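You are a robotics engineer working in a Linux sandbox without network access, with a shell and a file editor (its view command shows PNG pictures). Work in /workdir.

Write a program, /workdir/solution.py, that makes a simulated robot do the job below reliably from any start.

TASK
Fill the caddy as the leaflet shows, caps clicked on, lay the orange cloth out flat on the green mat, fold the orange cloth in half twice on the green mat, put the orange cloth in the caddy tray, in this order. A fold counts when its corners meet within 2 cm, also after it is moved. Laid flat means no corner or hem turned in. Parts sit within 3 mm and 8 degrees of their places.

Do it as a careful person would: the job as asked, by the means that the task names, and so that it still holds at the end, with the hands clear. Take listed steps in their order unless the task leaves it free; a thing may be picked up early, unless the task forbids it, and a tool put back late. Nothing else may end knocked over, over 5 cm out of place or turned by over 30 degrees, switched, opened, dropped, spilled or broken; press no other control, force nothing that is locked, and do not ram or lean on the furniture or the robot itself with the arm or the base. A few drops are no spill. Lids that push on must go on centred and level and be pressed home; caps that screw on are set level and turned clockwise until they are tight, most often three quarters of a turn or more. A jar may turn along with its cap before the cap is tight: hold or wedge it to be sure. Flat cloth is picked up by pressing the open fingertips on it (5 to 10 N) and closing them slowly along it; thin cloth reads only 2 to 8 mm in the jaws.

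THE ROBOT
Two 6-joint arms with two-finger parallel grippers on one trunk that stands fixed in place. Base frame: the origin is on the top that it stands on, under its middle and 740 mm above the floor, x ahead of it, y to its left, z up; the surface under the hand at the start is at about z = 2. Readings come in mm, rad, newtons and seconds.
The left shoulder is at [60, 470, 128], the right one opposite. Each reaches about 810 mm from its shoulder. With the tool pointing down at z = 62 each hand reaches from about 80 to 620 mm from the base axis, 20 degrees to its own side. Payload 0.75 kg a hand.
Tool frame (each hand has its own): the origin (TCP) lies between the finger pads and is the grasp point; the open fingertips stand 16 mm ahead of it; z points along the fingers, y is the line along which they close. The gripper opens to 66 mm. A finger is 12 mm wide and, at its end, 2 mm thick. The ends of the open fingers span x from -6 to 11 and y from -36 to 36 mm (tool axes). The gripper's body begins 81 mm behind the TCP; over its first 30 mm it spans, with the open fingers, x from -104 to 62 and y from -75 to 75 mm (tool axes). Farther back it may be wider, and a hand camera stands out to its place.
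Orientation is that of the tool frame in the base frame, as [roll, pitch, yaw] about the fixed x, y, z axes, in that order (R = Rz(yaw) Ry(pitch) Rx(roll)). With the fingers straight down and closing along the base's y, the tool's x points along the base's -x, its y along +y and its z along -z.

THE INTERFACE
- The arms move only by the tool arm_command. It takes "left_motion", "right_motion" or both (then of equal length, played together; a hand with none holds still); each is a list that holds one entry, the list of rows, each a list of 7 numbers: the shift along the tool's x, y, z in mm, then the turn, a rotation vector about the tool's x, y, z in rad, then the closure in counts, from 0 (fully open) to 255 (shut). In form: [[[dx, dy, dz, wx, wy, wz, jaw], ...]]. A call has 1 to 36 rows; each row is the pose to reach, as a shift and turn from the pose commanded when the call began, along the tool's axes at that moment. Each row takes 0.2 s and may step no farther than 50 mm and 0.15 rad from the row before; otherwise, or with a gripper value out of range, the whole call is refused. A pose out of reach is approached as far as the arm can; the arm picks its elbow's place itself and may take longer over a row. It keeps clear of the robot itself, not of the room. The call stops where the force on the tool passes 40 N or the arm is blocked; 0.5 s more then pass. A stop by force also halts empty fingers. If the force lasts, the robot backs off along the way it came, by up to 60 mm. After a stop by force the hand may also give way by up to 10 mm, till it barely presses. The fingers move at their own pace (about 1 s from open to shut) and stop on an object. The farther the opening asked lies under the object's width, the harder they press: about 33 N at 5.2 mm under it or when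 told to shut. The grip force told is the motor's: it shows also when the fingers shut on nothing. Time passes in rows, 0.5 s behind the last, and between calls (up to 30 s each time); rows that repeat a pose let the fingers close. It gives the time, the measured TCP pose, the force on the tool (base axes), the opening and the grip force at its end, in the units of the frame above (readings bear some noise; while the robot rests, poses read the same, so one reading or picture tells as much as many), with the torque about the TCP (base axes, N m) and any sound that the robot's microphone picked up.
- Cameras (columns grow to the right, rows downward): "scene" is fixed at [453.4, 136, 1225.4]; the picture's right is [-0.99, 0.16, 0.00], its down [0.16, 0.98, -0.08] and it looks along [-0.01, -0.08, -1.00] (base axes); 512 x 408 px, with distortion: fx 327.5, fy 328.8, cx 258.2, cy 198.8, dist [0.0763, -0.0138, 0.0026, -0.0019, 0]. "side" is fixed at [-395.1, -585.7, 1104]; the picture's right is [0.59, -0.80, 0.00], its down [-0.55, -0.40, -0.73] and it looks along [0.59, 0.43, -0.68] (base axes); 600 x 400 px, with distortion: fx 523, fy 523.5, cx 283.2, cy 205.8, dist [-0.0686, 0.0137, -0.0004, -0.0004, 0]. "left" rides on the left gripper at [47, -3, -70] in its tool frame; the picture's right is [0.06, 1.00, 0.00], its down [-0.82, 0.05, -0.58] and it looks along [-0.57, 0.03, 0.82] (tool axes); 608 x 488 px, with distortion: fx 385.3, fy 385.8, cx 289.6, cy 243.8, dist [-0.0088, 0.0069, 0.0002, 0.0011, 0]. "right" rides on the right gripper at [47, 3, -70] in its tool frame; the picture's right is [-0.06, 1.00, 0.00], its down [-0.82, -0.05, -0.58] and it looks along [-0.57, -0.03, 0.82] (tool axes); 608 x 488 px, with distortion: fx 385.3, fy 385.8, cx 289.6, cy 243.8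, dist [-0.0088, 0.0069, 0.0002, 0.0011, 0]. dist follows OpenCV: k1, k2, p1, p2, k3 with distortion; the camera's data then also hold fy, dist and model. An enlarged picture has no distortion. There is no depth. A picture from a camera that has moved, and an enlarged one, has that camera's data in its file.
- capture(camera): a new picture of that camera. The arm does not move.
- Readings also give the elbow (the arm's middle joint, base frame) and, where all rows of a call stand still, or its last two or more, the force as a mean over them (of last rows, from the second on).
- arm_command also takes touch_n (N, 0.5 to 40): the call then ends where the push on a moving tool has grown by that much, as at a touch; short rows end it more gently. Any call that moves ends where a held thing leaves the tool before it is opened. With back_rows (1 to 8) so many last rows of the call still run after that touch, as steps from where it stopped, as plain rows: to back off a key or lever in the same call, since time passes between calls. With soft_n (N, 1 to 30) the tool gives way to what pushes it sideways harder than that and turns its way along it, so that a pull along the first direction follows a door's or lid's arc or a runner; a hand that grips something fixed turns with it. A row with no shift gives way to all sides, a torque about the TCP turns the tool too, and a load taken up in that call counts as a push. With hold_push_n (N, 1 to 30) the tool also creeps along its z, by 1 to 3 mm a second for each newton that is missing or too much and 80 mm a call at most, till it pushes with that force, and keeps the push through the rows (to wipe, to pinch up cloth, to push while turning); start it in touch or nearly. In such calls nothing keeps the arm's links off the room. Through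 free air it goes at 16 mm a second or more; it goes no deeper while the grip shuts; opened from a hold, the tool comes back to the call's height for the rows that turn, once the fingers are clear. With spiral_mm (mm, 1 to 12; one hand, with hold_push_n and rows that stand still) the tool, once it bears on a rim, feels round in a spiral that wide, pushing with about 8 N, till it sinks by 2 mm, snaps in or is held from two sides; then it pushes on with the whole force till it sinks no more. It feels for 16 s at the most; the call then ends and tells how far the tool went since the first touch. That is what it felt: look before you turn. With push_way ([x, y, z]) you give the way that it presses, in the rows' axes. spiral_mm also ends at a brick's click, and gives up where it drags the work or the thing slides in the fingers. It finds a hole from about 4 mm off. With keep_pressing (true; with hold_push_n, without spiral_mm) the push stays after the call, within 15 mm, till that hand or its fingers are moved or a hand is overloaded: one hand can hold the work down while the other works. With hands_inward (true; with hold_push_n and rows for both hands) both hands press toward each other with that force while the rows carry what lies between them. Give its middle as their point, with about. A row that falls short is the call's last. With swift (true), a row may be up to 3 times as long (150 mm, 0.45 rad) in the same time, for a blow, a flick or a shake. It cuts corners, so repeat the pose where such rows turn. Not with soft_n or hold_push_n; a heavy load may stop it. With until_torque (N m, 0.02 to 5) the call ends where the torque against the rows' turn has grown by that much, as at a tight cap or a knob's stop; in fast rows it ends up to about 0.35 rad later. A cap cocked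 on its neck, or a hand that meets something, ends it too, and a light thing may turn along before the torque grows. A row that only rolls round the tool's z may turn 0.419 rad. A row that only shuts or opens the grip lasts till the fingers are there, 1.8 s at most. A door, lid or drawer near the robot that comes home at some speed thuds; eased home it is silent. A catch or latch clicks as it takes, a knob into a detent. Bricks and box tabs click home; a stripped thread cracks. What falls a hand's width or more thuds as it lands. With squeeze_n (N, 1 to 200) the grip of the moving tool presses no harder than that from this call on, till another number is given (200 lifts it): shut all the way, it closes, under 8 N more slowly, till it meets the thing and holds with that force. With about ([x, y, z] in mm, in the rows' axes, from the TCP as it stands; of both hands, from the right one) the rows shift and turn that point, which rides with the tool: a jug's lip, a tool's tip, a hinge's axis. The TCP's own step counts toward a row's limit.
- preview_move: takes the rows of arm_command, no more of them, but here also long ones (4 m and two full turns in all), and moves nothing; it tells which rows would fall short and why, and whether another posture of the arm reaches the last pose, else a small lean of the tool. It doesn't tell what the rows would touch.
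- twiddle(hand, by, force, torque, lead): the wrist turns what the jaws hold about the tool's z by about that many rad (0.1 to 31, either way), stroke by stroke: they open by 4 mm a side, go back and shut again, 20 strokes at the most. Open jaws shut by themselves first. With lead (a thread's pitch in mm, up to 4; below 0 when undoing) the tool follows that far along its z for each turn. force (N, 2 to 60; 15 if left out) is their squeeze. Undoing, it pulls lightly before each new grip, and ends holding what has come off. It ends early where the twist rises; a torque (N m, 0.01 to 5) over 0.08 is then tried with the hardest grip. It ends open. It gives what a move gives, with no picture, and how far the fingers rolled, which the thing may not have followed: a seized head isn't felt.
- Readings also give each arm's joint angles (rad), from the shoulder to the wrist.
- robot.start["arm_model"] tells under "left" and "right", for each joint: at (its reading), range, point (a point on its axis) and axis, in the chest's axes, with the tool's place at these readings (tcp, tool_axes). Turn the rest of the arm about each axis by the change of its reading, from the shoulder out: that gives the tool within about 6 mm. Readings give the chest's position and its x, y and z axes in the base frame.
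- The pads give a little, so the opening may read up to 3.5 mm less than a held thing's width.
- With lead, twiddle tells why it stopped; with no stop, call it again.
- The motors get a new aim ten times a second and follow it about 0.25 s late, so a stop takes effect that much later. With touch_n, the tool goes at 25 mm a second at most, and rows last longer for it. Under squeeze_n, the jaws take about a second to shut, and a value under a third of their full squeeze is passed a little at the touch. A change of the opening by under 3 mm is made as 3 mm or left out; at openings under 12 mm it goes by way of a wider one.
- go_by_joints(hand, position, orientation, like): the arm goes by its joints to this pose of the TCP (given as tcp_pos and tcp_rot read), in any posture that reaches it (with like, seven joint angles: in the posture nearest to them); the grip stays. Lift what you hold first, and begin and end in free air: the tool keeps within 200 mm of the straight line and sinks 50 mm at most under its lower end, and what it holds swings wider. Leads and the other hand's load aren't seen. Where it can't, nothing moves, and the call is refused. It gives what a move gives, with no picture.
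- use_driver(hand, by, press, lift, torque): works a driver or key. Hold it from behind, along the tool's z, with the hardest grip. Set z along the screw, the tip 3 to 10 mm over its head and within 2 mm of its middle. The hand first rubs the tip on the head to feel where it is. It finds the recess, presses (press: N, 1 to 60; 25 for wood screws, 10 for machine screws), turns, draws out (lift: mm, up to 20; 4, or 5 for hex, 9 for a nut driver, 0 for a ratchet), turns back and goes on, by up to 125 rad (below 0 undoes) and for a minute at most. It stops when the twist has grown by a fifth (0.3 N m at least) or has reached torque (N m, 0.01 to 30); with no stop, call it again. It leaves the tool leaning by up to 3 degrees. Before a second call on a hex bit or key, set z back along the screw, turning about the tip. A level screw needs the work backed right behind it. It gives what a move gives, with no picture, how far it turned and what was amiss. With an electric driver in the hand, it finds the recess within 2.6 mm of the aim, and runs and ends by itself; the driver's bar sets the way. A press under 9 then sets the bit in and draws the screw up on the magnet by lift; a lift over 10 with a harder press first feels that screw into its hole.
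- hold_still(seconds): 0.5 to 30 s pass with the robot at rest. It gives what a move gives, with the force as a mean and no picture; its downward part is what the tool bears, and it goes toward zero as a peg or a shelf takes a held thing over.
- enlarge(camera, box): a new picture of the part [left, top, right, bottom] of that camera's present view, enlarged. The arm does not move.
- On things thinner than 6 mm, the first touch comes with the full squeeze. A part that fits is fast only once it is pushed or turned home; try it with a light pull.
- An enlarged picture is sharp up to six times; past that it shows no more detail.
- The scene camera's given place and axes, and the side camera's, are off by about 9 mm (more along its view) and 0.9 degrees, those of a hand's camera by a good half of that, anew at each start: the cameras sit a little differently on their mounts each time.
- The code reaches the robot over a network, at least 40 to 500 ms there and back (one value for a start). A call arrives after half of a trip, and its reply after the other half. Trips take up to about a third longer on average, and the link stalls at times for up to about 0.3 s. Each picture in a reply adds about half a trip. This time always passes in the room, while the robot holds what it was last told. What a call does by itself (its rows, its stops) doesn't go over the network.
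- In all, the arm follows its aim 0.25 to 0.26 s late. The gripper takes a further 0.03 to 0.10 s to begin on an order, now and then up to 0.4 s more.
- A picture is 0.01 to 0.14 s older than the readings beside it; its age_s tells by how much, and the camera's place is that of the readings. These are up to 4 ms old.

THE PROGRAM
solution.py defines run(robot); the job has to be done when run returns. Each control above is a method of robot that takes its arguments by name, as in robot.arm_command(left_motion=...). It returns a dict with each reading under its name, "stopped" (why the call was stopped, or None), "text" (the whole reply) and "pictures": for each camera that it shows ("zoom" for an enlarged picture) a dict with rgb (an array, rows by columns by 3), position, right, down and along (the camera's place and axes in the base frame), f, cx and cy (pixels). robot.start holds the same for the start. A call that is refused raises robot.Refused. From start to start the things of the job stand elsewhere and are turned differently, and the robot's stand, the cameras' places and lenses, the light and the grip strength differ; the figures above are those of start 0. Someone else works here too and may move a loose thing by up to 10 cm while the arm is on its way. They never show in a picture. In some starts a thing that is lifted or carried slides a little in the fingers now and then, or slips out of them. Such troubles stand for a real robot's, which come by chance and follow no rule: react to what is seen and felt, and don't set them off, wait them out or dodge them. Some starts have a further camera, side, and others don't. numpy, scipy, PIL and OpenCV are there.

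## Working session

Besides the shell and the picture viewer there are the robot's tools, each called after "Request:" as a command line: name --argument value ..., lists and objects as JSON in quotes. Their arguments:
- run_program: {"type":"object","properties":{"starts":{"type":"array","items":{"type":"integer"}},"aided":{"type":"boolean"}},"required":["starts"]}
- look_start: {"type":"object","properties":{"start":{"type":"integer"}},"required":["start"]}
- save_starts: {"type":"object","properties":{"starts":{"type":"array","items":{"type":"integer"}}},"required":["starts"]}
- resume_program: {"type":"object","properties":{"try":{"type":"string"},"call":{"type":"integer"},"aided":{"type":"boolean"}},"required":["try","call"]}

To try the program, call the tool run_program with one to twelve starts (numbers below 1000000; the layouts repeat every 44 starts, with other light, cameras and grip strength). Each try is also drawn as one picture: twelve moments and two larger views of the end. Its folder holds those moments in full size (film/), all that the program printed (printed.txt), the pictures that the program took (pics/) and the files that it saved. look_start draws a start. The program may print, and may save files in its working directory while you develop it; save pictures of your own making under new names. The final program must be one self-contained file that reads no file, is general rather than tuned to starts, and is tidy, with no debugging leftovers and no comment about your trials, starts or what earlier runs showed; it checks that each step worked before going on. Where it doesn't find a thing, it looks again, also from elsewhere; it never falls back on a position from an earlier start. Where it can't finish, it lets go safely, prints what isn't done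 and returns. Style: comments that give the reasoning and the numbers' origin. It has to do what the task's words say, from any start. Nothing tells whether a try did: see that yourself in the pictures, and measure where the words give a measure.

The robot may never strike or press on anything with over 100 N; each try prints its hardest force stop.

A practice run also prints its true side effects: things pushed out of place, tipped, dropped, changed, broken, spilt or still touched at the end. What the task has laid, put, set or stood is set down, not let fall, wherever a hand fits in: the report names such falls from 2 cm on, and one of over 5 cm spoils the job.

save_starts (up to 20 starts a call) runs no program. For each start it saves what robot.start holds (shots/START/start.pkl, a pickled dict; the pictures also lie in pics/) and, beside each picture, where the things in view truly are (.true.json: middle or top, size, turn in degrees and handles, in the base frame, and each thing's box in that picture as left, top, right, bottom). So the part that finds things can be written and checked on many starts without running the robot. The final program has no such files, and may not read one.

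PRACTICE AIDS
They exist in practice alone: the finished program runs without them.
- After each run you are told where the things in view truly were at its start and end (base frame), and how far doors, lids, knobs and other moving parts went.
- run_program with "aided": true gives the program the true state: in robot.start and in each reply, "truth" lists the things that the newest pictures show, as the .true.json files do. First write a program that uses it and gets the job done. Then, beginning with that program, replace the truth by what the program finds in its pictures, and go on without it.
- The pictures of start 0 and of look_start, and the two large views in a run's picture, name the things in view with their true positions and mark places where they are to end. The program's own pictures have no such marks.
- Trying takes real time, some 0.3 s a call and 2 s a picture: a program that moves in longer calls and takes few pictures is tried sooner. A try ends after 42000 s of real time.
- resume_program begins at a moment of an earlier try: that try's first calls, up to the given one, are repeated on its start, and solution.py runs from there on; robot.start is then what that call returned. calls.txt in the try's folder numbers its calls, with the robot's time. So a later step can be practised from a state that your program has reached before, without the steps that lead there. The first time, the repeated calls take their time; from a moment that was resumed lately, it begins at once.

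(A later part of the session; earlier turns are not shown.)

```bash
cd /workdir && cat src/dev.py src/devc.py src/devk.py x40.py x41.py ed.py
```

```text
# ---- dev only ----
import builtins, pickle, time, traceback
np.set_printoptions(suppress=True,linewidth=200,precision=1)
def print(*a):
    with open('out.txt','a') as f: builtins.print(*a,file=f)
class Spy:
    def __init__(s,robot):
        s._r=robot; s.start=robot.start; s.Refused=robot.Refused; s.log=[]; s.t0=time.time(); s.last=robot.start; s.truth={}; s.npic=0; s.quiet=False
        s.note(robot.start); s.my=s.truth['green mat']['top'][1] if 'green mat' in s.truth else None
    def note(s,r):
        T=r.get('truth') or []
        for t in (T['things'] if isinstance(T,dict) else T): s.truth[t['name']]=t
    def __getattr__(s,k):
        f=getattr(s._r,k)
        def g(**kw):
            r=f(**kw); s.note(r)
            d={a:v for a,v in r.items() if a!='pictures'}; d.update(call=k,kw=kw,wall=time.time()-s.t0); s.log.append(d)
            if 'time_s' in r: s.last=r
            if k=='go_by_joints' and not s.quiet: print(f"  #{len(s.log)} t={r['time_s']} gbj {kw['hand']}",np.array(r[kw['hand']+'_tcp_pos'])-kw['position'],r['stopped'])
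            if k=='arm_command' and not s.quiet:
                o={a:v for a,v in kw.items() if 'motion' not in a}
                for h in ('left','right'):
                    if h+'_motion' in kw:
                        arm=getattr(DEV['rig'],h); arm.read(r); p=arm.pose[0]; m=kw[h+'_motion'][0]
                        print(f"  #{len(s.log)} t={r['time_s']} w={time.time()-s.t0:.0f} {h[0]} n={len(m)} jaw={m[-1][6]} p={p} err={(p-arm.target[0]) if arm.target else ''} F={r[h+'_wrist_force']} wd={r[h+'_width']} {o or ''}")
            if r.get('stopped'): print(f'     #{len(s.log)} TEXT',r['stopped'][:160])
            if 'heard' in r: print(f'     #{len(s.log)} SOUND',r['heard'])
            return r
        return g
DEV={}
def tw(p):
    """true base frame -> my frame"""
    rig=DEV['rig']; return rig.mat.world(np.array(p,float)-[374,rig.robot.my,0])
def tcloth(tag=''):
    c=DEV['rig'].robot.truth['orange cloth']; C=tw(c['own_corners'])
    if tag: print('  CLOTH',tag,C.round().astype(int).tolist(),c['lies_open'],c['top_z'])
    return C
def film(name,P,half=260):
    rig=DEV['rig']; r=rig.robot
    if name not in rig.fixed_cameras: return
    c=Camera(r.start['pictures'][name]); u=c.project(np.array(P,float)); k=half*c.focus[0]/c.depth(P); H,W=c.rgb.shape[:2]
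    r.enlarge(camera=name,box=[int(v) for v in (max(0,u[0]-k*W/H),max(0,u[1]-k),min(W,u[0]+k*W/H),min(H,u[1]+k))])
_lf=Rig.learn_from
def _learn_from(self,arm,camera):
    n=len(arm.sightings); c=_lf(self,arm,camera)
    if len(arm.sightings)>n:
        s=arm.sightings[-1][1]; d=s.change[:3]+np.cross(s.change[3:6],arm.pose[0]-s.camera.position)
        print(f'  #{len(self.robot.log)} sight {arm.name} n={s.count} share={s.share:.2f} tip moved {d} rot {length(s.change[3:6])*57.3:.2f}')
    else: print(f'  #{len(self.robot.log)} no sighting {arm.name}')
    return c
Rig.learn_from=_learn_from
def dev_run(robot,job):
    spy=Spy(robot); rig=DEV['rig']=Rig(spy)
    try: job(rig)
    except Exception: print(traceback.format_exc())
    finally: pickle.dump(spy.log,open('log.pkl','wb'))
def save_outline(o,tag,marks=()):
    """plan picture of an outline + its cameras, for offline work"""
    C=tcloth(); n=len(DEV['rig'].robot.log)+DEV.get('base',0); save_state()
    pickle.dump(dict(cams=[{k:v for k,v in c.__dict__.items() if k!="smooth"} for c in o.cameras],around=o.origin+330,C=C,mat=DEV['rig'].mat.place,tag=tag,marks=marks),open(f'o{n:03d}.pkl','wb'))
def save_state():
    rig=DEV['rig']; keep=lambda o,drop:{k:v for k,v in o.__dict__.items() if k not in drop}
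    pickle.dump(dict(arms=[dict(keep(a,('sightings','lens')),sightings=[(q,dict(equations=s.equations,places=s.places,pose=(s.camera.position,s.camera.axes))) for q,s in a.sightings]) for a in rig.arms],
        mat=rig.mat.place,anchor=rig.landmarks[0].place,caddy=rig.caddy.place,empty=rig.caddy.empty,my=rig.robot.my,truth=rig.robot.truth),open(f's{len(rig.robot.log)+DEV.get("base",0):03d}.pkl','wb'))
def resume_run(robot,job,run,call):
    import types
    st=pickle.load(open(f'/workdir/runs/{run}/s{call:03d}.pkl','rb')); import os; p=f'/workdir/runs/{run}/start.pkl'; start=pickle.load(open(p if os.path.exists(p) else f'/workdir/shots/{int(run.split("start")[1])%44}/start.pkl','rb'))
    spy=Spy(robot); spy.start=start; spy.truth=st['truth']; spy.my=st['my']; rig=DEV['rig']=Rig(spy); DEV['base']=call
    rig.caddy=Caddy(st['caddy']); rig.caddy.empty=st['empty']; rig.mat=Mat(st['mat'],rig.caddy); rig.mat.loose=.5; rig.surveyed=True; an=Caddy(st.get('anchor',st['caddy'])); an.stale=True; rig.landmarks=[an,rig.mat]
    for a,d in zip(rig.arms,st['arms']):
        a.__dict__.update(d); a.gains=d.get('gains'); a.sightings=[(q,types.SimpleNamespace(equations=s['equations'],places=s['places'],camera=a.lens.placed(*s['pose']))) for q,s in d['sightings']]
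    try: job(rig)
    except Exception: print(traceback.format_exc())
    finally: pickle.dump(spy.log,open('log.pkl','wb'))
# ---- dev: caddy notes ----
NAMES=dict(zip(['spray','putty pot','swab tube','teal cap','purple cap','black cap','brush'],['screen spray','putty pot','yellow swab tube','teal spray cap','purple pot cap','black tube cap','red dust brush']))
SHOTS=[]
def tpart(p):
    t=DEV['rig'].robot.truth.get(NAMES[p.name])
    return (np.full(3,np.nan),None) if t is None else (tw(t['centre'])-Z*p.height/2,t.get('tilt'))
def _cnote(B,tag,part,*a):
    rig=B.rig; n=len(rig.robot.log)+DEV.get('base',0); f2=lambda v:np.array2string(np.asarray(v),precision=2); t=f'#{n} t={rig.robot.last.get("time_s")} {tag} {part and part.name}'
    tr=tpart(part) if part else None
    if tag=='found': print(t,[(p.name[:3],None if p.foot is None else length(p.foot-tpart(p)[0]).round(1).item()) for p in B.parts if not p.done])
    elif tag in('pick','put'): print(t.upper(),part.foot,'lean %.2f head %.2f gap %.1f'%(a[0].lean,a[0].heading,a[0].gap))
    elif tag=='spot': print('  ',t,'moved',f2(a[0].pose[0]-part.foot),'vs true',a[0].pose[0]-tr[0],tr[1],a[0].count,'%.2f'%a[0].share)
    elif tag=='load': print('  ',t,'moved',f2((a[0].pose[0]-B.load_pose()[0])@B.arm.pose[1]),'tilt',(a[0].pose[1]-B.load_pose()[1])@B.arm.pose[1][:,:2]*57.3,'vs true',a[0].pose[0]-tr[0],tr[1],[round(float(f.share),2) for f in a[2]],'w',B.arm.width)
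    elif tag=='well': print('  ',t,None if a[0] is None else f2(a[0]-rig.caddy.well(part.well)))
    elif tag in('hover','peck','in'): print('  ',t,f2(a[0]),'F',B.arm.force)
    elif tag=='press': print('  ',t,a[0],a[1].get('heard'),a[2],'true',tr[0]-tpart(part.on)[0],tr[1],tpart(part.on)[1],'F',B.arm.force)
    else: print(t,*a)
CaddyWork.note=_cnote


# ---- dev: cloth notes ----
def _cnote(self,tag,o=None,pair=()):
    rig=self.rig; r=rig.robot
    if 'orange cloth' in r.truth:
        c=r.truth['orange cloth']; C=tw(c['own_corners']); t=f"{C.round().astype(int).tolist()} {c['lies_open']} {c['top_z']}"
    else: C=np.zeros((4,3)); t=''
    extra=' '.join('c%d:%.0f/%.2f'%(np.argmin(length(C-v.place)),length(C-v.place).min(),v.belief) for v in pair)
    print(f"K #{len(r.log)+DEV.get('base',0)} t={r.last.get('time_s',0):.0f} w={time.time()-r.t0:.0f} |{tag} {extra}| {[a.width for a in rig.arms]} |{t}")
    if o is not None and not DEV.get('dry'):
        n=len(r.log)+DEV.get('base',0); save_state()
        pickle.dump(dict(cams=[{k:v for k,v in c.__dict__.items() if k!="smooth"} for c in o.cameras],around=o.origin+330,C=C,mat=rig.mat.place,tag=tag,marks=[(v.place,v.place) for v in pair]),open(f'o{n:03d}.pkl','wb'))
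ClothHands.note=_cnote
def _tray(self,o):
    rig=self.rig; axes=o.box(-Y)[0]; corner=o.corners(-Y)[1]
    self.smooth_top(rig.left,corner+axes@[-6,9,0]+2*Z,unit(axes@[1,-.2,0])); self.check_in_tray()
Folding.dev_tray=_tray
def _shot(self,tag,*arms):
    if DEV.get('shots',1):
        for a in arms: self.rig.picture(a)
    self.note(tag+' '+' '.join(str(tip_of(a).round().astype(int)).replace(' ',',') for a in self.rig.arms))
ClothHands.shot=_shot
_cn=ClothHands.note
def _cnote2(self,tag,o=None,pair=()):
    _cn(self,tag,o,pair)
    if tag.startswith('taut') and DEV.get('hangs') and not DEV.get('dry'):
        P=(tip_of(self.rig.left)+tip_of(self.rig.right))/2-120*Z
        film('side' if 'side' in self.rig.fixed_cameras else 'scene',P,220)
ClothHands.note=_cnote2
def _cnote3(self,tag,o=None,pair=()):
    _cnote2(self,tag,o,pair)
    if tag.startswith(('trail','pair','smooth')) and not DEV.get('dry') and time.time()-self.rig.robot.t0>DEV.get('cap',1e9): raise Trouble('dev cap')
ClothHands.note=_cnote3
def run(robot):
    pickle.dump(dict(robot.start),open('start.pkl','wb'))
    spy=Spy(robot); spy.quiet=True; DEV['shots']=1; DEV['cap']=CAP; job=Job(spy); DEV['rig']=job.rig
    try:
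        try:
            if CLOTH_ONLY: job.rig.survey(); job.rig.caddy.empty=set(); job.put_cloth_away()
            else: job.do()
            print('DONE')
        except Exception: print(traceback.format_exc()); print('NOTDONE',job.step)
        job.leave()
    except Exception: print(traceback.format_exc())
    finally: pickle.dump(spy.log,open('log.pkl','wb'))
CAP=5400; CLOTH_ONLY=True
def job(rig):
    F=Folding(rig); arm=rig.right; L=rig.left; rig.robot.quiet=True
    def T(): return tw(rig.robot.truth['orange cloth']['own_corners'])
    def cured(tag):
        rig.picture(arm); C=T(); d=np.array([length(C[1]-C[k]).round() for k in (0,2,3)]); print(tag,'w',round(time.time()-rig.robot.t0),C[1],d); return d[2]>382
    C=T(); print('start',C[1]); out=unit(C[1]-C[3])
    def spot(a,tip): return tip,F.hand_at(a,tip,yaw_along(out,a.heading(tip)),True)[1]
    pin=spot(L,at_height(C[1]-230*out,3)); s=spot(arm,at_height(C[1]-8*out,3))
    F.hover({L:F.eased(L,pin[0]+80*Z,pin[1]),arm:F.eased(arm,s[0]+80*Z,s[1])})
    F.touch({L:pin},0,8); rig.stay({L:L.jaw},rows=6,keep_pressing=True,hold_push_n=26,push_way=(L.aim[1].T@L.sinking_way()).tolist()); print("pin",tip_of(L),pin[0],L.force)
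    for force in (5,10,18):
        s=spot(arm,at_height(T()[1]-8*out,3))
        F.touch({arm:s},0,force)
        print('touch',force,'finger-T',(tip_of(arm)-T()[1])@out,tip_of(arm),T()[1],arm.force,L.force)
        F.slide({arm:((30+force*.7)*out,arm.jaw)},force)
        print('wiped',(tip_of(arm)-T()[1])@out,tip_of(arm),T()[1],arm.force,tip_of(L))
        F.lift([arm],30)
        if cured('lifted'): return
def run(robot): resume_run(robot,job,'055_start35',140)
def sub(f,a,b,c=1):
    f='/workdir/src/'+f; s=open(f).read(); assert a in s,(f,a); open(f,'w').write(s.replace(a,b,c))
def cut(f,a,b,new):
    f='/workdir/src/'+f; s=open(f).read(); i=s.index(a); j=s.index(b,i) if b else len(s); open(f,'w').write(s[:i]+new+s[j:])
```

```bash
cd /workdir && cat src/a_core.py
```

```text
import copy
import itertools
import re

import cv2
import numpy as np
from scipy.ndimage import binary_fill_holes, distance_transform_edt, gaussian_filter1d, map_coordinates
from scipy.optimize import least_squares
from scipy.spatial import cKDTree
from scipy.spatial.transform import Rotation

# ---------------------------------------------------------------------------
# Geometry.  Lengths are mm and angles rad; a pose is (position, axes as columns).
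# ---------------------------------------------------------------------------

X, Y, Z = np.eye(3)


class Trouble(Exception):
    """A step could not be done, and trying on would not help."""


class Setback(Trouble):
    """An attempt went wrong, and another may go better."""


def turn(vector):
    return cv2.Rodrigues(np.asarray(vector, float))[0]


def turn_of(axes):
    return Rotation.from_matrix(axes).as_rotvec()


def unit(vector):
    vector = np.asarray(vector, float)
    return vector / (np.linalg.norm(vector, axis=-1, keepdims=True) + 1e-12)


def length(vector):
    return np.linalg.norm(vector, axis=-1)


def wrap(angle):
    return (angle + np.pi) % (2 * np.pi) - np.pi


def level(angle):
    """The level unit vector with this bearing."""
    return np.array([np.cos(angle), np.sin(angle), 0.0])


def bearing(vector):
    return np.arctan2(vector[1], vector[0])


def at_height(point, z):
    return np.array([point[0], point[1], z], float)


def tool_axes(heading, lean=0.0, spin=0.0):
    """Fingers down, then leant to point along the heading, then rolled about themselves."""
    return turn(Z * heading) @ turn(-Y * lean) @ np.diag([-1.0, 1.0, -1.0]) @ turn(Z * spin)


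def raised(pose, height):
    return pose[0] + height * Z, pose[1]


def between(first, last, share):
    return (first[0] + share * (last[0] - first[0]),
            first[1] @ turn(share * turn_of(first[1].T @ last[1])))


class Camera:
    """A picture with the lens and the pose that it was taken with."""

    def __init__(self, picture, gains=None):
        self.rgb = picture["rgb"] if gains is None else np.minimum(picture["rgb"] * gains, 255).round().astype(np.uint8)
        self.smooth = cv2.GaussianBlur(self.rgb.astype(np.float32), (0, 0), 0.7)
        self.position = np.array(picture["position"], float)
        u, _, vt = np.linalg.svd(np.array([picture[k] for k in ("right", "down", "along")], float).T)
        self.axes = u @ vt
        self.focus = np.array([picture["f"], picture.get("fy", picture["f"])], float)
        self.middle = np.array([picture["cx"], picture["cy"]], float)
        self.dist = np.array(picture.get("dist", [0] * 5), float)

    def placed(self, position, axes):
        other = copy.copy(self)
        other.position, other.axes = position, axes
        return other

    def nudged(self, change):
        return self.placed(self.position + change[:3], turn(change[3:6]) @ self.axes)

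    def depth(self, points):
        return (np.asarray(points) - self.position) @ self.axes[:, 2]

    def project(self, points):
        local = (np.asarray(points, float) - self.position) @ self.axes
        # The lens model holds only near the picture, so what lies far outside is pinned there.
        x, y = (np.clip(local[..., k] / np.maximum(local[..., 2], 1e-3), -1.5, 1.5) for k in (0, 1))
        k1, k2, p1, p2, k3 = self.dist
        r2 = x * x + y * y
        gain = 1 + r2 * (k1 + r2 * (k2 + r2 * k3))
        bent = np.stack([x * gain + 2 * p1 * x * y + p2 * (r2 + 2 * x * x),
                         y * gain + p1 * (r2 + 2 * y * y) + 2 * p2 * x * y], -1)
        return bent * self.focus + self.middle

    def sees(self, points, margin=3):
        pixels = self.project(points)
        size = np.array(self.rgb.shape[1::-1])
        return (self.depth(points) > 20) & np.all((pixels >= margin) & (pixels <= size - 1 - margin), -1)

    def rays(self, pixels):
        matrix = np.array([[self.focus[0], 0, self.middle[0]], [0, self.focus[1], self.middle[1]], [0, 0, 1]])
        pixels = np.asarray(pixels, float)
        flat = cv2.undistortPoints(pixels.reshape(-1, 1, 2), matrix, self.dist).reshape(-1, 2)
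        return (np.c_[flat, np.ones(len(flat))] @ self.axes.T).reshape(pixels.shape[:-1] + (3,))

    def on_plane(self, pixels, z):
        rays = self.rays(pixels)
        return self.position + rays * ((z - self.position[2]) / rays[..., 2])[..., None]


def sample(image, pixels, order=1):
    return map_coordinates(image, [pixels[..., 1], pixels[..., 0]], order=order, mode="nearest")


# ---------------------------------------------------------------------------
# One arm: its kinematics, and how the truth and the command differ from its readings.
# ---------------------------------------------------------------------------

# Shoulder to elbow, elbow to wrist, wrist to TCP, the upper arm's kink and the joints' ranges,
# all from robot.start["arm_model"].  Joints: waist, shoulder, elbow, roll, pitch, roll.
UPPER_ARM, FOREARM, WRIST, KINK = 305.9, 300.0, 199.7, 0.1956
LOWEST = np.array([-3.0, -1.78, 0.20, -3.0, 0.05, -3.0])
HIGHEST = np.array([3.0, 1.21, 3.05, 3.0, 2.15, 3.0])
FLANGE = np.array([[0, 0, 1], [0, 1, 0], [-1, 0, 0.0]])
# A soft joint stops short of its command: by its give times the arm's weight on it (rad per
# kg m) and by its friction (rad).  Both are first guesses; Arm.learn() refines them.
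GIVE = np.array([0, -0.018, -0.027, -0.3, 0, 0])
FRICTION = np.array([0.005, 0.010, 0.0105, 0.0035, 0.006, 0.007])
# How much each joint yields to a torque, against the others.
SOFTNESS = np.array([1, 1, 1.5, 4, 4, 4])
# How far each error of an arm is to be expected from zero.  The task's text gives "some
# millimetres and 2 to 6 degrees" at the tool, and 5 mm and half a degree for a hand's camera.
ERROR_SPREAD = np.r_[0.015, [0.03] * 5,     # the joints' zeros
                     0.05, 0.05, 0.1, 0.1,  # bending under weight, shoulder to wrist pitch
                     4, 4, 4, 0.01, 0.01,   # the foot's place and tilt
                     [3.5] * 3, [0.006] * 3]  # the camera on its mount


class Arm:
    def __init__(self, name, start):
        self.name = name
        self.shoulder = np.array(start["arm_model"][name]["point"][1], float) + [0, 0, start["chest position"][2]]
        self.errors = np.zeros(len(ERROR_SPREAD))
        # The left arm is the right one's mirror image, so three of its joints count backwards.
        self.signs = np.array([-1, 1, 1, -1, 1, -1]) if name == "left" else np.ones(6)
        self.jaw = 0
        self.read(start)
        self.way = np.zeros(6)
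        self.lead = np.array([-FRICTION, 0 * FRICTION, FRICTION])
        self.goal = self.q
        self.aim = self.forward(self.q + GIVE * self.weight(self.q))
        self.aim_known = False
        self.target = None
        # The camera's mount as the task's text gives it: pitched by 35 degrees, rolled by 0.06 rad.
        roll = turn(Z * (-0.06 if name == "left" else 0.06))
        self.mount = (roll @ [47.0, 0, -70.0], roll @ turn(-Y * np.radians(35)) @ turn(Z * np.pi / 2))
        self.lens = Camera(start["pictures"][name])
        self.sightings, self.tips, self.gains = [], None, None

    def read(self, reply):
        self.reading = (np.array(reply[self.name + "_tcp_pos"], float),
                        Rotation.from_euler("xyz", reply[self.name + "_tcp_rot"]).as_matrix())
        self.q = np.array(reply[self.name + "_joint angles"])[[0, 1, 3, 4, 5, 6]] * self.signs
        self.width = reply[self.name + "_width"]
        self.force = np.array(reply[self.name + "_wrist_force"], float)

    def links(self, q):
        """The tool's pose, and each joint's axis and a point on it."""
        waist = turn(Z * q[0])
        upper = waist @ turn(Y * (q[1] + KINK - np.pi / 2))
        fore = upper @ turn(Y * (q[2] - KINK))
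        rolled = fore @ turn(X * q[3])
        hand = rolled @ turn(Y * q[4]) @ turn(X * q[5])
        elbow = self.shoulder + UPPER_ARM * upper[:, 0]
        wrist = elbow + FOREARM * fore[:, 0]
        return ((wrist + WRIST * hand[:, 0], hand @ FLANGE),
                np.array([Z, waist[:, 1], waist[:, 1], fore[:, 0], rolled[:, 1], hand[:, 0]]),
                np.array([self.shoulder, self.shoulder, elbow, wrist, wrist, wrist]))

    def forward(self, q):
        return self.links(q)[0]

    def inverse(self, pose):
        """The joints for a pose, with the wrist bent the way that it starts; None out of reach."""
        position, axes = pose
        wrist = position - WRIST * axes[:, 2] - self.shoulder
        cosine = (wrist @ wrist - UPPER_ARM ** 2 - FOREARM ** 2) / (2 * UPPER_ARM * FOREARM)
        if abs(cosine) > 1.04:
            return None
        bend = np.arccos(np.clip(cosine, -1, 1))
        rise = (np.arctan2(wrist[2], np.hypot(wrist[0], wrist[1]))
                + np.arctan2(FOREARM * np.sin(bend), UPPER_ARM + FOREARM * np.cos(bend)))
        m = (turn(Z * bearing(wrist)) @ turn(Y * (bend - rise))).T @ axes @ FLANGE.T
        return np.array([bearing(wrist), np.pi / 2 - rise - KINK, bend + KINK, np.arctan2(m[1, 0], -m[2, 0]),
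                         np.arccos(np.clip(m[0, 0], -1, 1)), np.arctan2(m[0, 1], m[0, 2])])

    def weight(self, q):
        """The arm's weight as a moment about each joint (kg m), from rough masses of its links."""
        (position, axes), joint_axes, points = self.links(q)
        centres = np.array([(points[1] + points[2]) / 2, (points[2] + points[3]) / 2, points[3],
                            position - 90 * axes[:, 2]])
        masses = np.array([1.0, 0.9, 0.3, 0.8]) * (np.array([2, 3, 5, 6]) > np.arange(6)[:, None])
        arms = masses @ centres - masses.sum(1)[:, None] * points
        return (arms[:, 0] * joint_axes[:, 1] - arms[:, 1] * joint_axes[:, 0]) / 1000

    def joint_errors(self, q):
        return self.errors[:6] + np.r_[0, self.errors[6:10], 0] * self.weight(q)

    def truly(self, q):
        """Where the tool truly is when the joints read q."""
        position, axes = self.forward(q + self.joint_errors(q))
        tilt = turn([self.errors[13], self.errors[14], 0])
        return self.shoulder + self.errors[10:13] + tilt @ (position - self.shoulder), tilt @ axes

    def joints_for(self, pose, slack=0.0):
        """What the joints have to read for the tool to be truly at this pose; None out of reach.

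        A joint that would pass its end by less than `slack` stays at that end.
        """
        tilt = turn([self.errors[13], self.errors[14], 0]).T
        true_q = self.inverse((self.shoulder + tilt @ (pose[0] - self.shoulder - self.errors[10:13]), tilt @ pose[1]))
        if true_q is None:
            return None
        q = true_q - self.joint_errors(true_q - self.errors[:6])
        return np.clip(q, LOWEST, HIGHEST) if np.all((q > LOWEST - slack) & (q < HIGHEST + slack)) else None

    def reaches(self, pose, elbow=0.45):
        """Whether the pose can be had with elbow and wrist bent; straight, they fall short of commands."""
        q = self.joints_for(pose)
        return q is not None and q[2] > elbow and q[4] > 0.22

    def follows(self, poses):
        """Whether the tool can go through these poses along straight lines, with no joint passing its end."""
        plan = [self.joints_for(between(a, b, share), 0.05) for a, b in zip(poses, poses[1:]) for share in np.linspace(0, 1, 7)]
        return all(q is not None for q in plan) and np.abs(np.diff(plan, axis=0)).max() < 1.2

    def read_camera(self, camera):
        """A picture's own pose is free of the readings' noise, so it gives the joints best."""
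        axes = camera.axes @ self.mount[1].T
        q = self.inverse((camera.position - axes @ self.mount[0], axes))
        if q is not None and np.abs(q - self.q).max() < 0.1:
            self.q = q

    def true_mount(self, errors=None):
        errors = self.errors if errors is None else errors
        return self.mount[0] + errors[15:18], turn(errors[18:21]) @ self.mount[1]

    def eye(self, pose):
        """The hand camera's pose when the tool is at this one."""
        offset, axes = self.true_mount()
        return pose[0] + pose[1] @ offset, pose[1] @ axes

    def eye_slopes(self, q):
        """How the hand camera shifts and turns with each of the arm's errors, as columns."""
        pose, joint_axes, points = self.links(q + self.joint_errors(q))
        eye, none = self.eye(pose)[0], np.zeros((3, 3))
        joints = np.c_[np.cross(joint_axes, eye - points), joint_axes].T
        tilts = np.c_[np.cross([X, Y], eye - self.shoulder), [X, Y]].T
        return np.c_[joints, (joints * self.weight(q))[:, 1:5], np.r_[np.eye(3), none], tilts,
                     np.r_[pose[1], none], np.r_[none, pose[1]]]

    @property
    def pose(self):
        return self.truly(self.q)

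    def heading(self, point):
        return bearing(np.asarray(point)[:2] - self.shoulder[:2])

    def sinking_way(self):
        """The way to shift the command so that the soft joints press straight down and don't wander."""
        (position, _), joint_axes, points = self.links(self.q)
        slopes = np.cross(joint_axes, position - points)
        # Friction holds part of the load, so that about 0.7 of the springs' give shows.
        return unit(0.7 * unit(-(SOFTNESS * slopes[:, 2]) @ slopes) - 0.3 * Z)

    def command_for(self, q):
        """The pose to command so that the joints go on to q, given the way that each goes."""
        change = q - self.goal
        self.way = np.where(np.abs(change) > 3e-4, np.sign(change), self.way)
        self.goal = np.where(np.abs(change) > 3e-4, q, self.goal)
        self.aim_q = q + GIVE * self.weight(q) + self.lead[self.way.astype(int) + 1, np.arange(6)]
        return self.forward(self.aim_q)

    def learn(self, start_q):
        """After a free move: what is left to the goal corrects the command or the joints' leads."""
        short = self.goal - self.q
        if not self.aim_known:
            # Pressing shifts the command by an amount that isn't told, but doesn't turn it.
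            self.aim = (self.aim[0] + self.reading[0] - self.forward(self.goal)[0], self.aim[1])
            self.aim_known = True
        elif np.abs(short).max() < 0.04:
            moved = np.abs(self.q - start_q) > 0.001
            self.lead[self.way.astype(int) + 1, np.arange(6)] += 0.6 * short * moved
            usual = np.outer([-1, 0, 1], FRICTION)
            self.lead = usual + np.clip(self.lead - usual, -0.015, 0.015)
```

```bash
cd /workdir && cat src/c_rig.py; grep -n "apart\[1\]" src/b_sight.py
```

```text
# ---------------------------------------------------------------------------
# The robot as a whole: moving its arms to true poses, and looking.
# ---------------------------------------------------------------------------

ROW_TIME, ROWS_A_CALL = 0.2, 36
SHUT, FULL_WIDTH = 255, 66.0
# Views of a point from which an arm's errors can be told apart, as
# (heading away from the arm's own, lean, spin, distance).
CALIBRATION_VIEWS = [(0, 0.0, 0, 400), (0.45, 0.35, 0.3, 280), (0, 0.0, 0.9, 260), (0, 0.55, 0, 270),
                     (-0.45, 0.3, -0.3, 250), (0, 0.0, -0.9, 260)]


def jaw_for(width):
    return int(round(np.clip(SHUT * (1 - width / FULL_WIDTH), 0, SHUT)))


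def jaw_steps(arm, count):
    """Even steps to the opening asked for.  Under 12 mm the gripper follows no small steps, so that part is one."""
    jaws = np.linspace(jaw_for(arm.width), arm.jaw, count + 1)[1:]
    return np.where(jaws > jaw_for(13), max(arm.jaw, jaw_for(13)), jaws)


class Rig:
    def __init__(self, robot):
        self.robot = robot
        self.left, self.right = Arm("left", robot.start), Arm("right", robot.start)
        self.arms = (self.left, self.right)
        self.fixed_cameras = [name for name in ("scene", "side") if name in robot.start["pictures"]]
        self.caddy = self.mat = self.landmarks = None
        self.surveyed, self.heard = False, []

    def rows_for(self, arm, poses):
        """What the joints have to read at each of these true poses."""
        plan = [arm.joints_for(pose, 0.08) for pose in poses]
        if any(q is None for q in plan):
            raise Setback("the %s hand cannot reach %s" % (arm.name, poses[-1][0].round()))
        return plan

    def move(self, paths, speed=190.0, turning=0.55, jaws=None, rest=0, free=True, **options):
        """Takes each arm's tool through its list of true poses along straight lines, in step.

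        Speed is in mm/s and turning in rad/s.  `free` says that nothing pushes on the tools, so
        that where they end tells of the joints' friction.
        """
        corners = {arm: [arm.target or arm.pose] + list(path) for arm, path in paths.items()}
        poses = {arm: [] for arm in paths}
        for k in range(len(next(iter(paths.values())))):
            seconds = max(max(length(c[k + 1][0] - c[k][0]) / speed,
                              length(turn_of(c[k][1].T @ c[k + 1][1])) / turning) for c in corners.values())
            count = max(1, int(np.ceil(seconds / ROW_TIME)))
            for arm, c in corners.items():
                poses[arm] += [between(c[k], c[k + 1], (n + 1) / count) for n in range(count)]
        plans = {arm: self.rows_for(arm, poses[arm] + poses[arm][-1:] * rest) for arm in paths}
        for arm, path in paths.items():
            arm.target = path[-1]
        return self.play(plans, jaws, free, **options)

    def swing(self, goals, jaws=None):
        """Takes each arm to a true pose by turning its joints evenly, which no wrist can snag on."""
        ends = {arm: self.rows_for(arm, [pose])[0] for arm, pose in goals.items()}
        count = 1 + int(max(np.abs(q - arm.q).max() for arm, q in ends.items()) / 0.12)
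        for arm, pose in goals.items():
            arm.target = pose
        return self.play({arm: list(np.linspace(arm.q, q, count + 1)[1:]) for arm, q in ends.items()}, jaws)

    def play(self, plans, jaws=None, free=True, **options):
        """Sends each arm through its list of joint readings; returns the last reply."""
        before = {arm: arm.q for arm in plans}
        for arm, jaw in (jaws or {}).items():
            arm.jaw = jaw
        steps = {arm: [(arm.forward(arm.q), arm.aim)] + [(arm.forward(q), arm.command_for(q)) for q in plan]
                 for arm, plan in plans.items()}
        rows = {arm: [] for arm in plans}
        for k in range(1, len(next(iter(steps.values())))):
            # A row may step 50 mm and 0.15 rad at the most; a longer one is cut up.
            count = 1 + int(max(max(length(s[k][1][0] - s[k - 1][1][0]) / 48,
                                    length(turn_of(s[k - 1][1][1].T @ s[k][1][1])) / 0.135) for s in steps.values()))
            for arm, s in steps.items():
                rows[arm] += [tuple(between(a, b, (n + 1) / count) for a, b in zip(s[k - 1], s[k]))
                              for n in range(count)]
        first, total = 0, len(next(iter(rows.values())))
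        while first < total:
            # Beyond 1.4 rad from a call's start, rotation vectors step farther than their turns do.
            last = first + 1
            while last < min(total, first + ROWS_A_CALL) and all(
                    length(turn_of(arm.aim[1].T @ rows[arm][last][1][1])) < 1.4 for arm in rows):
                last += 1
            reply = self.send({arm: rows[arm][first:last] for arm in rows}, **options)
            first = total if reply["stopped"] else last
        for arm in plans:
            if free and not reply["stopped"]:
                arm.learn(before[arm])
        return reply

    def send(self, rows, gradually=False, **options):
        """One call.  Rows are (reading expected, pose commanded) for each arm.

        The fingers are told their new opening at once, or gradually over the rows.
        """
        motions = {}
        for arm, steps in rows.items():
            position, axes = arm.aim
            jaws = jaw_steps(arm, len(steps)) if gradually else [arm.jaw] * len(steps)
            motions[arm.name + "_motion"] = [[
                [*map(float, axes.T @ (aim[0] - position)), *map(float, turn_of(axes.T @ aim[1])), int(round(jaw))]
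                for (_, aim), jaw in zip(steps, jaws)]]
        try:
            reply = self.robot.arm_command(**motions, **options)
        except self.robot.Refused as refusal:
            raise Setback("a move was refused: %s" % refusal)
        self.heard.append(str(reply.get("heard", "")))
        shortfalls = [float(mm) + 100 * float(rad) for mm, rad in re.findall(r"short by ([\d.]+) mm and ([\d.]+) rad", reply["text"])]
        if max(shortfalls, default=0) > 15 and not reply["stopped"] and any(
                np.abs(motion)[..., :6].max() > 1e-6 for motion in motions.values()):
            reply["stopped"] = "out of reach"
        for arm in self.arms:
            arm.read(reply)
        for arm, steps in rows.items():
            expected, arm.aim = steps[-1]
            if "is now the measured one" in (reply["stopped"] or "") and "touch_n" not in options:
                arm.aim = arm.reading
            elif reply["stopped"]:
                # The robot has put the command where the tool got to, which only the readings tell.
                expected, aim = min(steps, key=lambda step: length(step[0][0] - arm.reading[0])
                                    + 100 * length(turn_of(step[0][1].T @ arm.reading[1])))
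                arm.aim = (aim[0] + arm.reading[0] - expected[0], aim[1])
            elif "hold_push_n" in options:
                ahead = arm.aim[1] @ options.get("push_way", Z)
                arm.aim = (arm.aim[0] + ahead * (ahead @ (arm.reading[0] - expected[0])), arm.aim[1])
            else:
                continue
            arm.goal, arm.target, arm.aim_known = arm.q, None, False
        if reply["stopped"] and "touch_n" not in options and "spiral_mm" not in options:
            raise Setback("a move was stopped: " + reply["stopped"])
        return reply

    def stay(self, jaws, rows=1, **options):
        """Works the fingers and leaves the commanded poses as they are."""
        for arm, jaw in jaws.items():
            arm.jaw = jaw
        return self.send({arm: [(arm.reading, arm.aim)] * rows for arm in jaws}, **options)

    def settle(self, arms, within=1.5, tries=3):
        """Repeats the last pose until the tools stand that near to it."""
        for _ in range(tries):
            off = [arm for arm in arms if length(arm.pose[0] - arm.target[0]) > within]
            if not off:
                return
            for arm in off:
                arm.goal = arm.q
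            self.move({arm: [arm.target] for arm in off})

    def ease_in(self, arm, pose):
        """Comes down on a pose from 20 mm above it, and returns the picture taken there.

        Every joint gets a run-up well beyond its friction, always from the same side.  So the tool
        ends within about half a millimetre of where it did the time before.
        """
        q, above = self.rows_for(arm, [pose, raised(pose, 20)])
        above = np.where(np.abs(q - above) < 0.002, q, above)
        # What the way down lacks of that is made up beforehand, up there, where nothing is near.
        extra = np.where(q > above, 1, -1) * np.maximum(0.012 + FRICTION - np.abs(q - above), 0)
        arm.target = pose
        self.play({arm: [above] + [above - share * extra for share in (1, 1, 0.5)]
                   + list(np.linspace(above, q, 6))}, free=False)
        return self.picture(arm)

    def ease_on(self, arm, depth):
        """Goes straight down from where the tool is.  Joints that would barely move are left stuck."""
        change = self.rows_for(arm, [raised(arm.pose, -depth)])[0] - arm.q
        shares = np.linspace(0, 1, 4 + int(depth / 6))[1:]
        self.play({arm: [arm.goal + share * change * (np.abs(change) > 0.0015) for share in shares]}, free=False)
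        arm.target = None

    def picture(self, arm):
        """A picture from the hand's camera, with the pose that the camera truly has."""
        picture = self.robot.capture(camera=arm.name)["pictures"][arm.name]
        if arm.gains is None:
            arm.gains = white_balance(picture["rgb"])
        camera = Camera(picture, arm.gains)
        arm.read_camera(camera)
        camera = camera.placed(*arm.eye(arm.pose))
        camera.fingers = finger_cover(camera, arm.pose, arm.width) < 0
        return camera

    def learn_from(self, arm, camera):
        """Refines the arm's errors by the landmarks in its newest picture, and places that anew."""
        span, slack = (0.14, 15) if not arm.sightings else (0.05, 8) if len(arm.sightings) < 4 else (0.012, 3)
        seen = Sighting(camera, self.landmarks, span, slack)
        if seen.good:
            seen.camera = arm.lens.placed(seen.camera.position, seen.camera.axes)  # the picture itself isn't kept
            arm.sightings.append((arm.q, seen))
            calibrate(self.arms, self.landmarks, 0.01 if self.surveyed else 100)
        return camera.placed(*arm.eye(arm.pose))

    def look(self, arm):
        return self.learn_from(arm, self.picture(arm))

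    def view_of(self, arm, point, aside=0.0, lean=0.0, spin=0.0, distance=300.0, high=0.2):
        """The tool's pose that shows the point `high` rad above the picture's middle, clear of the fingers."""
        axes = tool_axes(arm.heading(point) + aside, lean, spin)
        sight = axes @ arm.mount[1] @ unit([0, -np.tan(high), 1])
        return np.asarray(point) - distance * sight - axes @ arm.mount[0], axes

    def home(self, arm):
        """A pose above the table in front of the arm's shoulder, out of the other arm's way."""
        inward = -np.sign(arm.shoulder[1])
        return at_height(arm.shoulder + 250 * level(0.3 * inward), 280), tool_axes(0.3 * inward)

    def fix_aim(self, arm):
        """Makes the commanded pose known: rows go from it, and go_by_joints alone sets it outright."""
        arm.goal = arm.q
        aim = arm.command_for(arm.q)
        try:
            reply = self.robot.go_by_joints(hand=arm.name, position=aim[0].tolist(),
                                            orientation=Rotation.from_matrix(aim[1]).as_euler("xyz").tolist(),
                                            like=np.insert(arm.q * arm.signs, 2, 0).tolist())
        except self.robot.Refused:
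            return
        arm.read(reply)
        arm.aim, arm.aim_known, arm.goal, arm.target = aim, not reply["stopped"], arm.q, None

    def rise(self, arms, height=240):
        """Lifts the hands straight up, as near to this height as they can."""
        paths = {}
        for arm in arms:
            place, axes = arm.pose
            poses = [(at_height(place, max(place[2], z)), axes) for z in np.arange(height, 0, -20)]
            paths[arm] = [next((pose for pose in poses if arm.reaches(pose)), arm.pose)]
            arm.target = None
        self.move(paths, free=False)

    def go_home(self, arms):
        self.rise(arms)
        for arm in arms:
            self.fix_aim(arm)
        self.swing({arm: self.home(arm) for arm in arms})

    def find_station(self, rough):
        """Finds caddy and mat with the left hand's camera.  The caddy so found anchors the frame."""
        for view in CALIBRATION_VIEWS:
            self.swing({self.left: self.view_of(self.left, at_height(rough.place, 10) - 30 * Y, *view[:3], 400)})
            camera = self.picture(self.left)
            self.caddy = find_caddy(camera)
            seen = self.caddy and Sighting(camera, [self.caddy], 0.1, 25)
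            self.mat = seen and seen.good and find_mat(seen.camera, self.caddy)
            if self.mat:
                self.mat.loose, self.landmarks = 8.0, [self.caddy, self.mat]
                self.learn_from(self.left, camera)
                return
        raise Trouble("the caddy and the mat were not found")

    def survey(self):
        """Finds the mat and the caddy, and calibrates both arms on them."""
        self.go_home(self.arms)
        for name in self.fixed_cameras:
            picture = self.robot.capture(camera=name)["pictures"][name]
            rough = find_caddy(Camera(picture, white_balance(picture["rgb"])))
            if rough:
                break
        else:
            raise Trouble("no fixed camera shows the caddy")
        self.find_station(rough)
        for arm in self.arms:
            # The caddy has the most edges; where it is out of reach, the arm's side of the mat serves.
            middle = self.mat.world([0, np.sign(arm.shoulder[1]) * 130, 0])
            point = self.caddy.world([90, -50, 10]) if arm is self.left else self.mat.world([60, 90, 0])
            pictures = []
            for target in (point, middle, self.mat.world([0, 0, 0])):
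                for view in CALIBRATION_VIEWS[len(arm.sightings) == 1:]:
                    poses = [self.view_of(arm, place, *view) for place in (target, middle)]
                    self.swing({arm: poses[0] if arm.reaches(poses[0], 0.6) else poses[1]})
                    pictures.append(self.look(arm).rgb)
                # The last view is of the mat alone, against which the black fingertips stand out.
                self.swing({arm: self.view_of(arm, middle, 0, 0.15, 0, 300)})
                camera = self.picture(arm)
                arm.tips = find_tips(arm, pictures + [camera.rgb])
                self.learn_from(arm, camera)
                if len(arm.sightings) >= 5 and arm.tips is not None:
                    break
            else:
                raise Trouble("the %s hand's camera could not be calibrated" % arm.name)
            self.swing({arm: self.home(arm)})
            self.mat.loose = 0.5
        # The caddy is loose: from here on it is tracked, and only the mat still serves for calibration.
        self.surveyed = self.caddy.stale = True
        self.caddy = self.mat.caddy = Caddy(self.caddy.place)
270:    return np.array(tips, float) if abs(apart[0]) < 2 and abs(apart[1] - 66) < 12 else None
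```

```bash
cd /workdir && python3 kl.py 061 75 84 'square|stroked|rub|flat' 2>&1 | cut -c1-230 | head -60; ls runs/055_start1 | head -30; cat kl.py | head -30
```

```text
75 
  #220 square 0.848 sides [249. 261. 256. 250.] flaws [0.6 0.8 0.9 2.1] off [-36.  48.] [65.9, 65.8] [[184,107,1],[188,-147,3],[442,-127,18],[421,135,3]] 0.8621.0
  #376 over [[483.0, -29.0], [484.0, -108.0]] [482,-32,,21] [,484,-106,,,16] [2.0, 2.0] [[492,-138,29],[487,-132,21],[490,-152,7],[487,-153,3]] 0.2530.0 NOTDONE 1
calls.txt
film
film.png
log.pkl
o038.pkl
o049.pkl
o070.pkl
o095.pkl
o111.pkl
o126.pkl
o141.pkl
o165.pkl
o201.pkl
o224.pkl
out.txt
pics
printed.txt
s035.pkl
s038.pkl
s049.pkl
s070.pkl
s095.pkl
s111.pkl
s126.pkl
s141.pkl
s165.pkl
s201.pkl
s224.pkl
solution.py
"""compact cloth log: kl.py RUN starts|all [tags regex]"""
import sys,re,glob,ast,numpy as np
run=sys.argv[1]; S=sys.argv[2].split(',') if sys.argv[2]!='all' else sorted((d.split('start')[1] for d in glob.glob(f'runs/{run}_start*')),key=int); pat=sys.argv[3] if len(sys.argv)>3 else None
for s in S:
    out=[]
    for l in open(f'runs/{run}_start{s}/out.txt'):
        if l.startswith('K '):
            h,tag,wd,t=l.rstrip().split('|'); tag=tag.strip(); n=h.split()[1]
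            C=np.array(ast.literal_eval(t[:t.rindex(']')+1])) if t else None; op=t.split()[-2] if t else ''
            if pat:
                if re.search(pat,tag): out.append(f'\n  {n} {tag} {wd.strip()} {t.replace(" ","").replace("]]","]] ")}')
            elif tag.startswith('square'): out.append(f' {n}[{tag.split()[1][:4]}/{op}]')
            elif tag.startswith('pair'): out.append(' P('+' '.join(x.split('/')[0] for x in tag.split()[2:])+')')
            elif tag.startswith('taut'): out.append('t'+tag.split()[1]+'/'+tag.split()[3])
            elif tag.startswith('setback'): out.append(' !'+tag[8:40])
            elif tag in('shut','pinch'): out.append('x' if '0.0' in wd.replace(' ','').strip('[]').split(',') else '.')
            elif tag.startswith('box'): out.append(f' {tag}')
            elif re.match(r'rub \d|out ',tag): out.append(' '+tag.upper().replace(' ',''))
            elif tag in('smooth','flat','end'): out.append(' '+tag.upper())
            elif re.match('trail|far|apex|wipe',tag): out.append(' '+tag.rsplit('/',1)[0].replace(' ',''))
        elif re.match(r'DONE|NOTDONE|The |VARIANT|\w*(Error|Trouble|Setback|Refused)',l): out.append(' '+l.strip()[:90])
    print(s,''.join(out))
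```

```bash
cd /workdir && python3 kl.py 061 75,84 '^square|^stroked|^rub |^flat' 2>&1 | cut -c1-210 | head -70; grep -n "finger(" runs/055_start1/solution.py | head
```

```text
75 
  #38 square 0.196 sides [ 81. 157.  52. 163.] flaws [1.1 4.1 4.2 5. ] off [ -70. -316.] [65.9, 65.9] [[250,-387,1],[292,-465,17],[247,-433,18],[312,-284,1]] 0.2153.0
  #103 square 0.591 sides [213. 197. 230. 207.] flaws [1.  0.6 1.5 0.8] off [-41.  74.] [65.7, 65.9] [[391,144,3],[433,-4,12],[223,-115,3],[229,87,18]] 0.6131.0
  #150 square 0.282 sides [161. 234.  44. 232.] flaws [1.1 4.6 2.4 1.6] off [-33.  -1.] [65.9, 65.9] [[288,-32,3],[350,-212,12],[337,26,14],[222,11,3]] 0.3240.0
  #220 square 0.848 sides [249. 261. 256. 250.] flaws [0.6 0.8 0.9 2.1] off [-36.  48.] [65.9, 65.8] [[184,107,1],[188,-147,3],[442,-127,18],[421,135,3]] 0.8621.0
  #230 stroked [[70.0, -17.0], [46.0, -41.0]] [14.4, 13.9] [[221,103,7],[222,-160,7],[488,-162,14],[488,117,5]] 0.9614.0
  #236 square 0.958 sides [265. 272. 271. 259.] flaws [0.5 0.8 1.5 1.4] off [ 7. 30.] [65.9, 65.8] [[221,103,7],[222,-160,7],[487,-161,15],[489,114,3]] 0.9615.0
  #245 stroked [[-9.0, 8.0], [-8.0, -16.0]] [14.4, 13.7] [[215,111,2],[214,-170,3],[483,-160,15],[487,109,3]] 0.9815.0
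  #254 square 0.971 sides [270. 265. 270. 273.] flaws [0.6 0.7 0.7 0.7] off [-1. 28.] [65.9, 65.8] [[215,110,6],[216,-167,6],[483,-160,15],[487,109,3]] 0.9715.0
  #264 stroked [[9.0, 6.0], [7.0, -14.0]] [13.4, 13.3] [[216,109,6],[217,-166,6],[492,-162,2],[489,109,4]] 0.9810.0
  #270 square 0.980 sides [270. 268. 274. 271.] flaws [1.  0.8 0.7 0.6] off [ 1. 27.] [65.9, 65.9] [[216,109,6],[217,-166,6],[487,-164,12],[488,108,3]] 0.9813.0
  #278 stroked [[-8.0, 2.0], [-8.0, -10.0]] [13.6, 14.1] [[210,111,4],[211,-171,3],[485,-163,12],[485,106,3]] 0.9813.0
  #287 square 0.980 sides [273. 265. 273. 275.] flaws [0.6 0.9 0.7 0.5] off [-4. 26.] [65.9, 65.8] [[210,110,5],[214,-168,6],[485,-163,12],[485,106,3]] 0.9813.0
  #313 square 0.896 sides [258. 268. 268. 260.] flaws [0.9 0.8 1.  0.9] off [-22.  -2.] [65.9, 65.8] [[192,75,2],[186,-185,1],[452,-192,13],[455,79,3]] 0.925.0
  #323 stroked [[38.0, 9.0], [34.0, -8.0]] [14.1, 13.9] [[214,81,6],[213,-190,3],[489,-192,2],[489,80,4]] 0.9710.0
  #329 square 0.980 sides [271. 267. 274. 269.] flaws [0.9 1.  0.7 0.8] off [-1. -1.] [65.7, 65.9] [[215,81,6],[213,-190,3],[484,-192,12],[488,79,3]] 0.9713.0
  #329 flat [65.7, 65.9] [[215,81,6],[213,-190,3],[484,-192,12],[488,79,3]] 0.9713.0
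  #404 square 0.256 sides [122. 137. 151. 132.] flaws [4.3 0.4 0.8 1.2] off [102. -36.] [65.9, 65.9] [[515,-159,15],[511,-152,3],[500,-157,3],[487,-153,3]] 0.2728.0
  #438 square 0.269 sides [109. 271.  89. 193.] flaws [3.8 4.9 1.7 2.3] off [ 45. -23.] [65.5, 65.9] [[388,-211,8],[381,-206,11],[379,17,17],[345,16,3]] 0.2928.0
  #507 square 0.806 sides [198. 259. 254. 264.] flaws [1.6 1.8 1.7 2.6] off [-36.  16.] [65.9, 65.9] [[187,-181,2],[445,-145,17],[403,111,9],[236,78,4]] 0.8322.0 NOTDONE 1
84 
  #38 square 0.186 sides [112. 143.  87. 120.] flaws [2.3 1.6 3.5 1.7] off [ -57. -329.] [66.0, 66.0] [[255,-391,1],[287,-479,13],[268,-446,43],[351,-324,2]] 0.261.0
  #70 square 0.546 sides [256.  77. 221. 261.] flaws [3.2 2.5 0.5 0.9] off [ -1. -49.] [66.0, 66.0] [[216,-121,8],[424,-242,3],[399,-205,23],[411,56,11]] 0.5538.0
  #134 square 0.939 sides [269. 261. 265. 270.] flaws [0.6 0.5 2.5 1.2] off [-39. -12.] [65.6, 65.8] [[443,-216,4],[465,49,3],[194,87,2],[176,-180,4]] 0.9510.0
  #144 stroked [[34.0, 35.0], [56.0, 11.0]] [13.6, 14.1] [[497,-198,5],[493,75,3],[215,79,3],[224,-188,10]] 0.9810.0
  #150 square 0.973 sides [273. 275. 272. 264.] flaws [0.6 0.7 1.  1.2] off [-0. -3.] [65.8, 66.0] [[497,-197,6],[492,76,3],[215,79,3],[224,-187,10]] 0.9710.0
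  #158 stroked [[-4.0, 8.0], [-12.0, -12.0]] [13.9, 13.6] [[493,-197,6],[490,75,3],[214,85,2],[216,-197,2]] 0.998.0
  #164 square 0.983 sides [274. 273. 278. 267.] flaws [0.9 0.4 1.5 0.9] off [-5. -3.] [65.8, 65.8] [[492,-197,6],[490,75,3],[214,83,3],[217,-192,8]] 0.998.0
  #172 stroked [[10.0, 10.0], [6.0, -2.0]] [13.2, 13.6] [[496,-195,2],[495,80,3],[217,83,3],[220,-190,8]] 1.08.0
  #178 square 0.987 sides [273. 274. 277. 268.] flaws [0.6 2.2 0.6 1. ] off [-1. -1.] [66.0, 66.0] [[496,-195,5],[495,79,3],[217,84,3],[220,-189,8]] 1.08.0
  #187 stroked [[-36.0, 5.0], [-36.0, -11.0]] [14.1, 14.5] [[464,-197,6],[465,74,3],[189,85,1],[187,-194,2]] 1.08.0
  #196 square 0.980 sides [275. 266. 273. 277.] flaws [0.6 0.5 0.6 0.6] off [-35.  -2.] [66.0, 66.0] [[462,-196,6],[464,74,3],[187,85,1],[187,-190,5]] 0.998.0
  #229 square 0.946 sides [262. 269. 273. 273.] flaws [0.7 0.8 0.5 2.9] off [-26.  -9.] [66.0, 66.0] [[463,-206,4],[467,68,3],[202,84,6],[190,-185,8]] 0.9613.0
  #239 stroked [[33.0, 22.0], [39.0, 7.0]] [13.2, 14.1] [[500,-193,2],[493,80,3],[216,81,4],[226,-191,11]] 1.011.0
  #245 square 0.983 sides [272. 274. 274. 268.] flaws [0.6 0.6 0.5 1.2] off [-0. -1.] [66.0, 66.0] [[499,-193,6],[492,80,3],[216,81,4],[226,-191,11]] 1.011.0
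  #245 flat [66.0, 66.0] [[499,-193,6],[492,80,3],[216,81,4],[226,-191,11]] 1.011.0 DONE
2448:        def finger(depth, aside, z):
2451:        rig.swing({right: finger(-35, -50, 70)}, jaws={right: 0})
2452:        rig.move({right: [finger(-25, 10, 25), finger(-8, 58, 9)]}, speed=110)
2455:        for pose in (finger(20, 58, 6), finger(20, 30, 6)):
```

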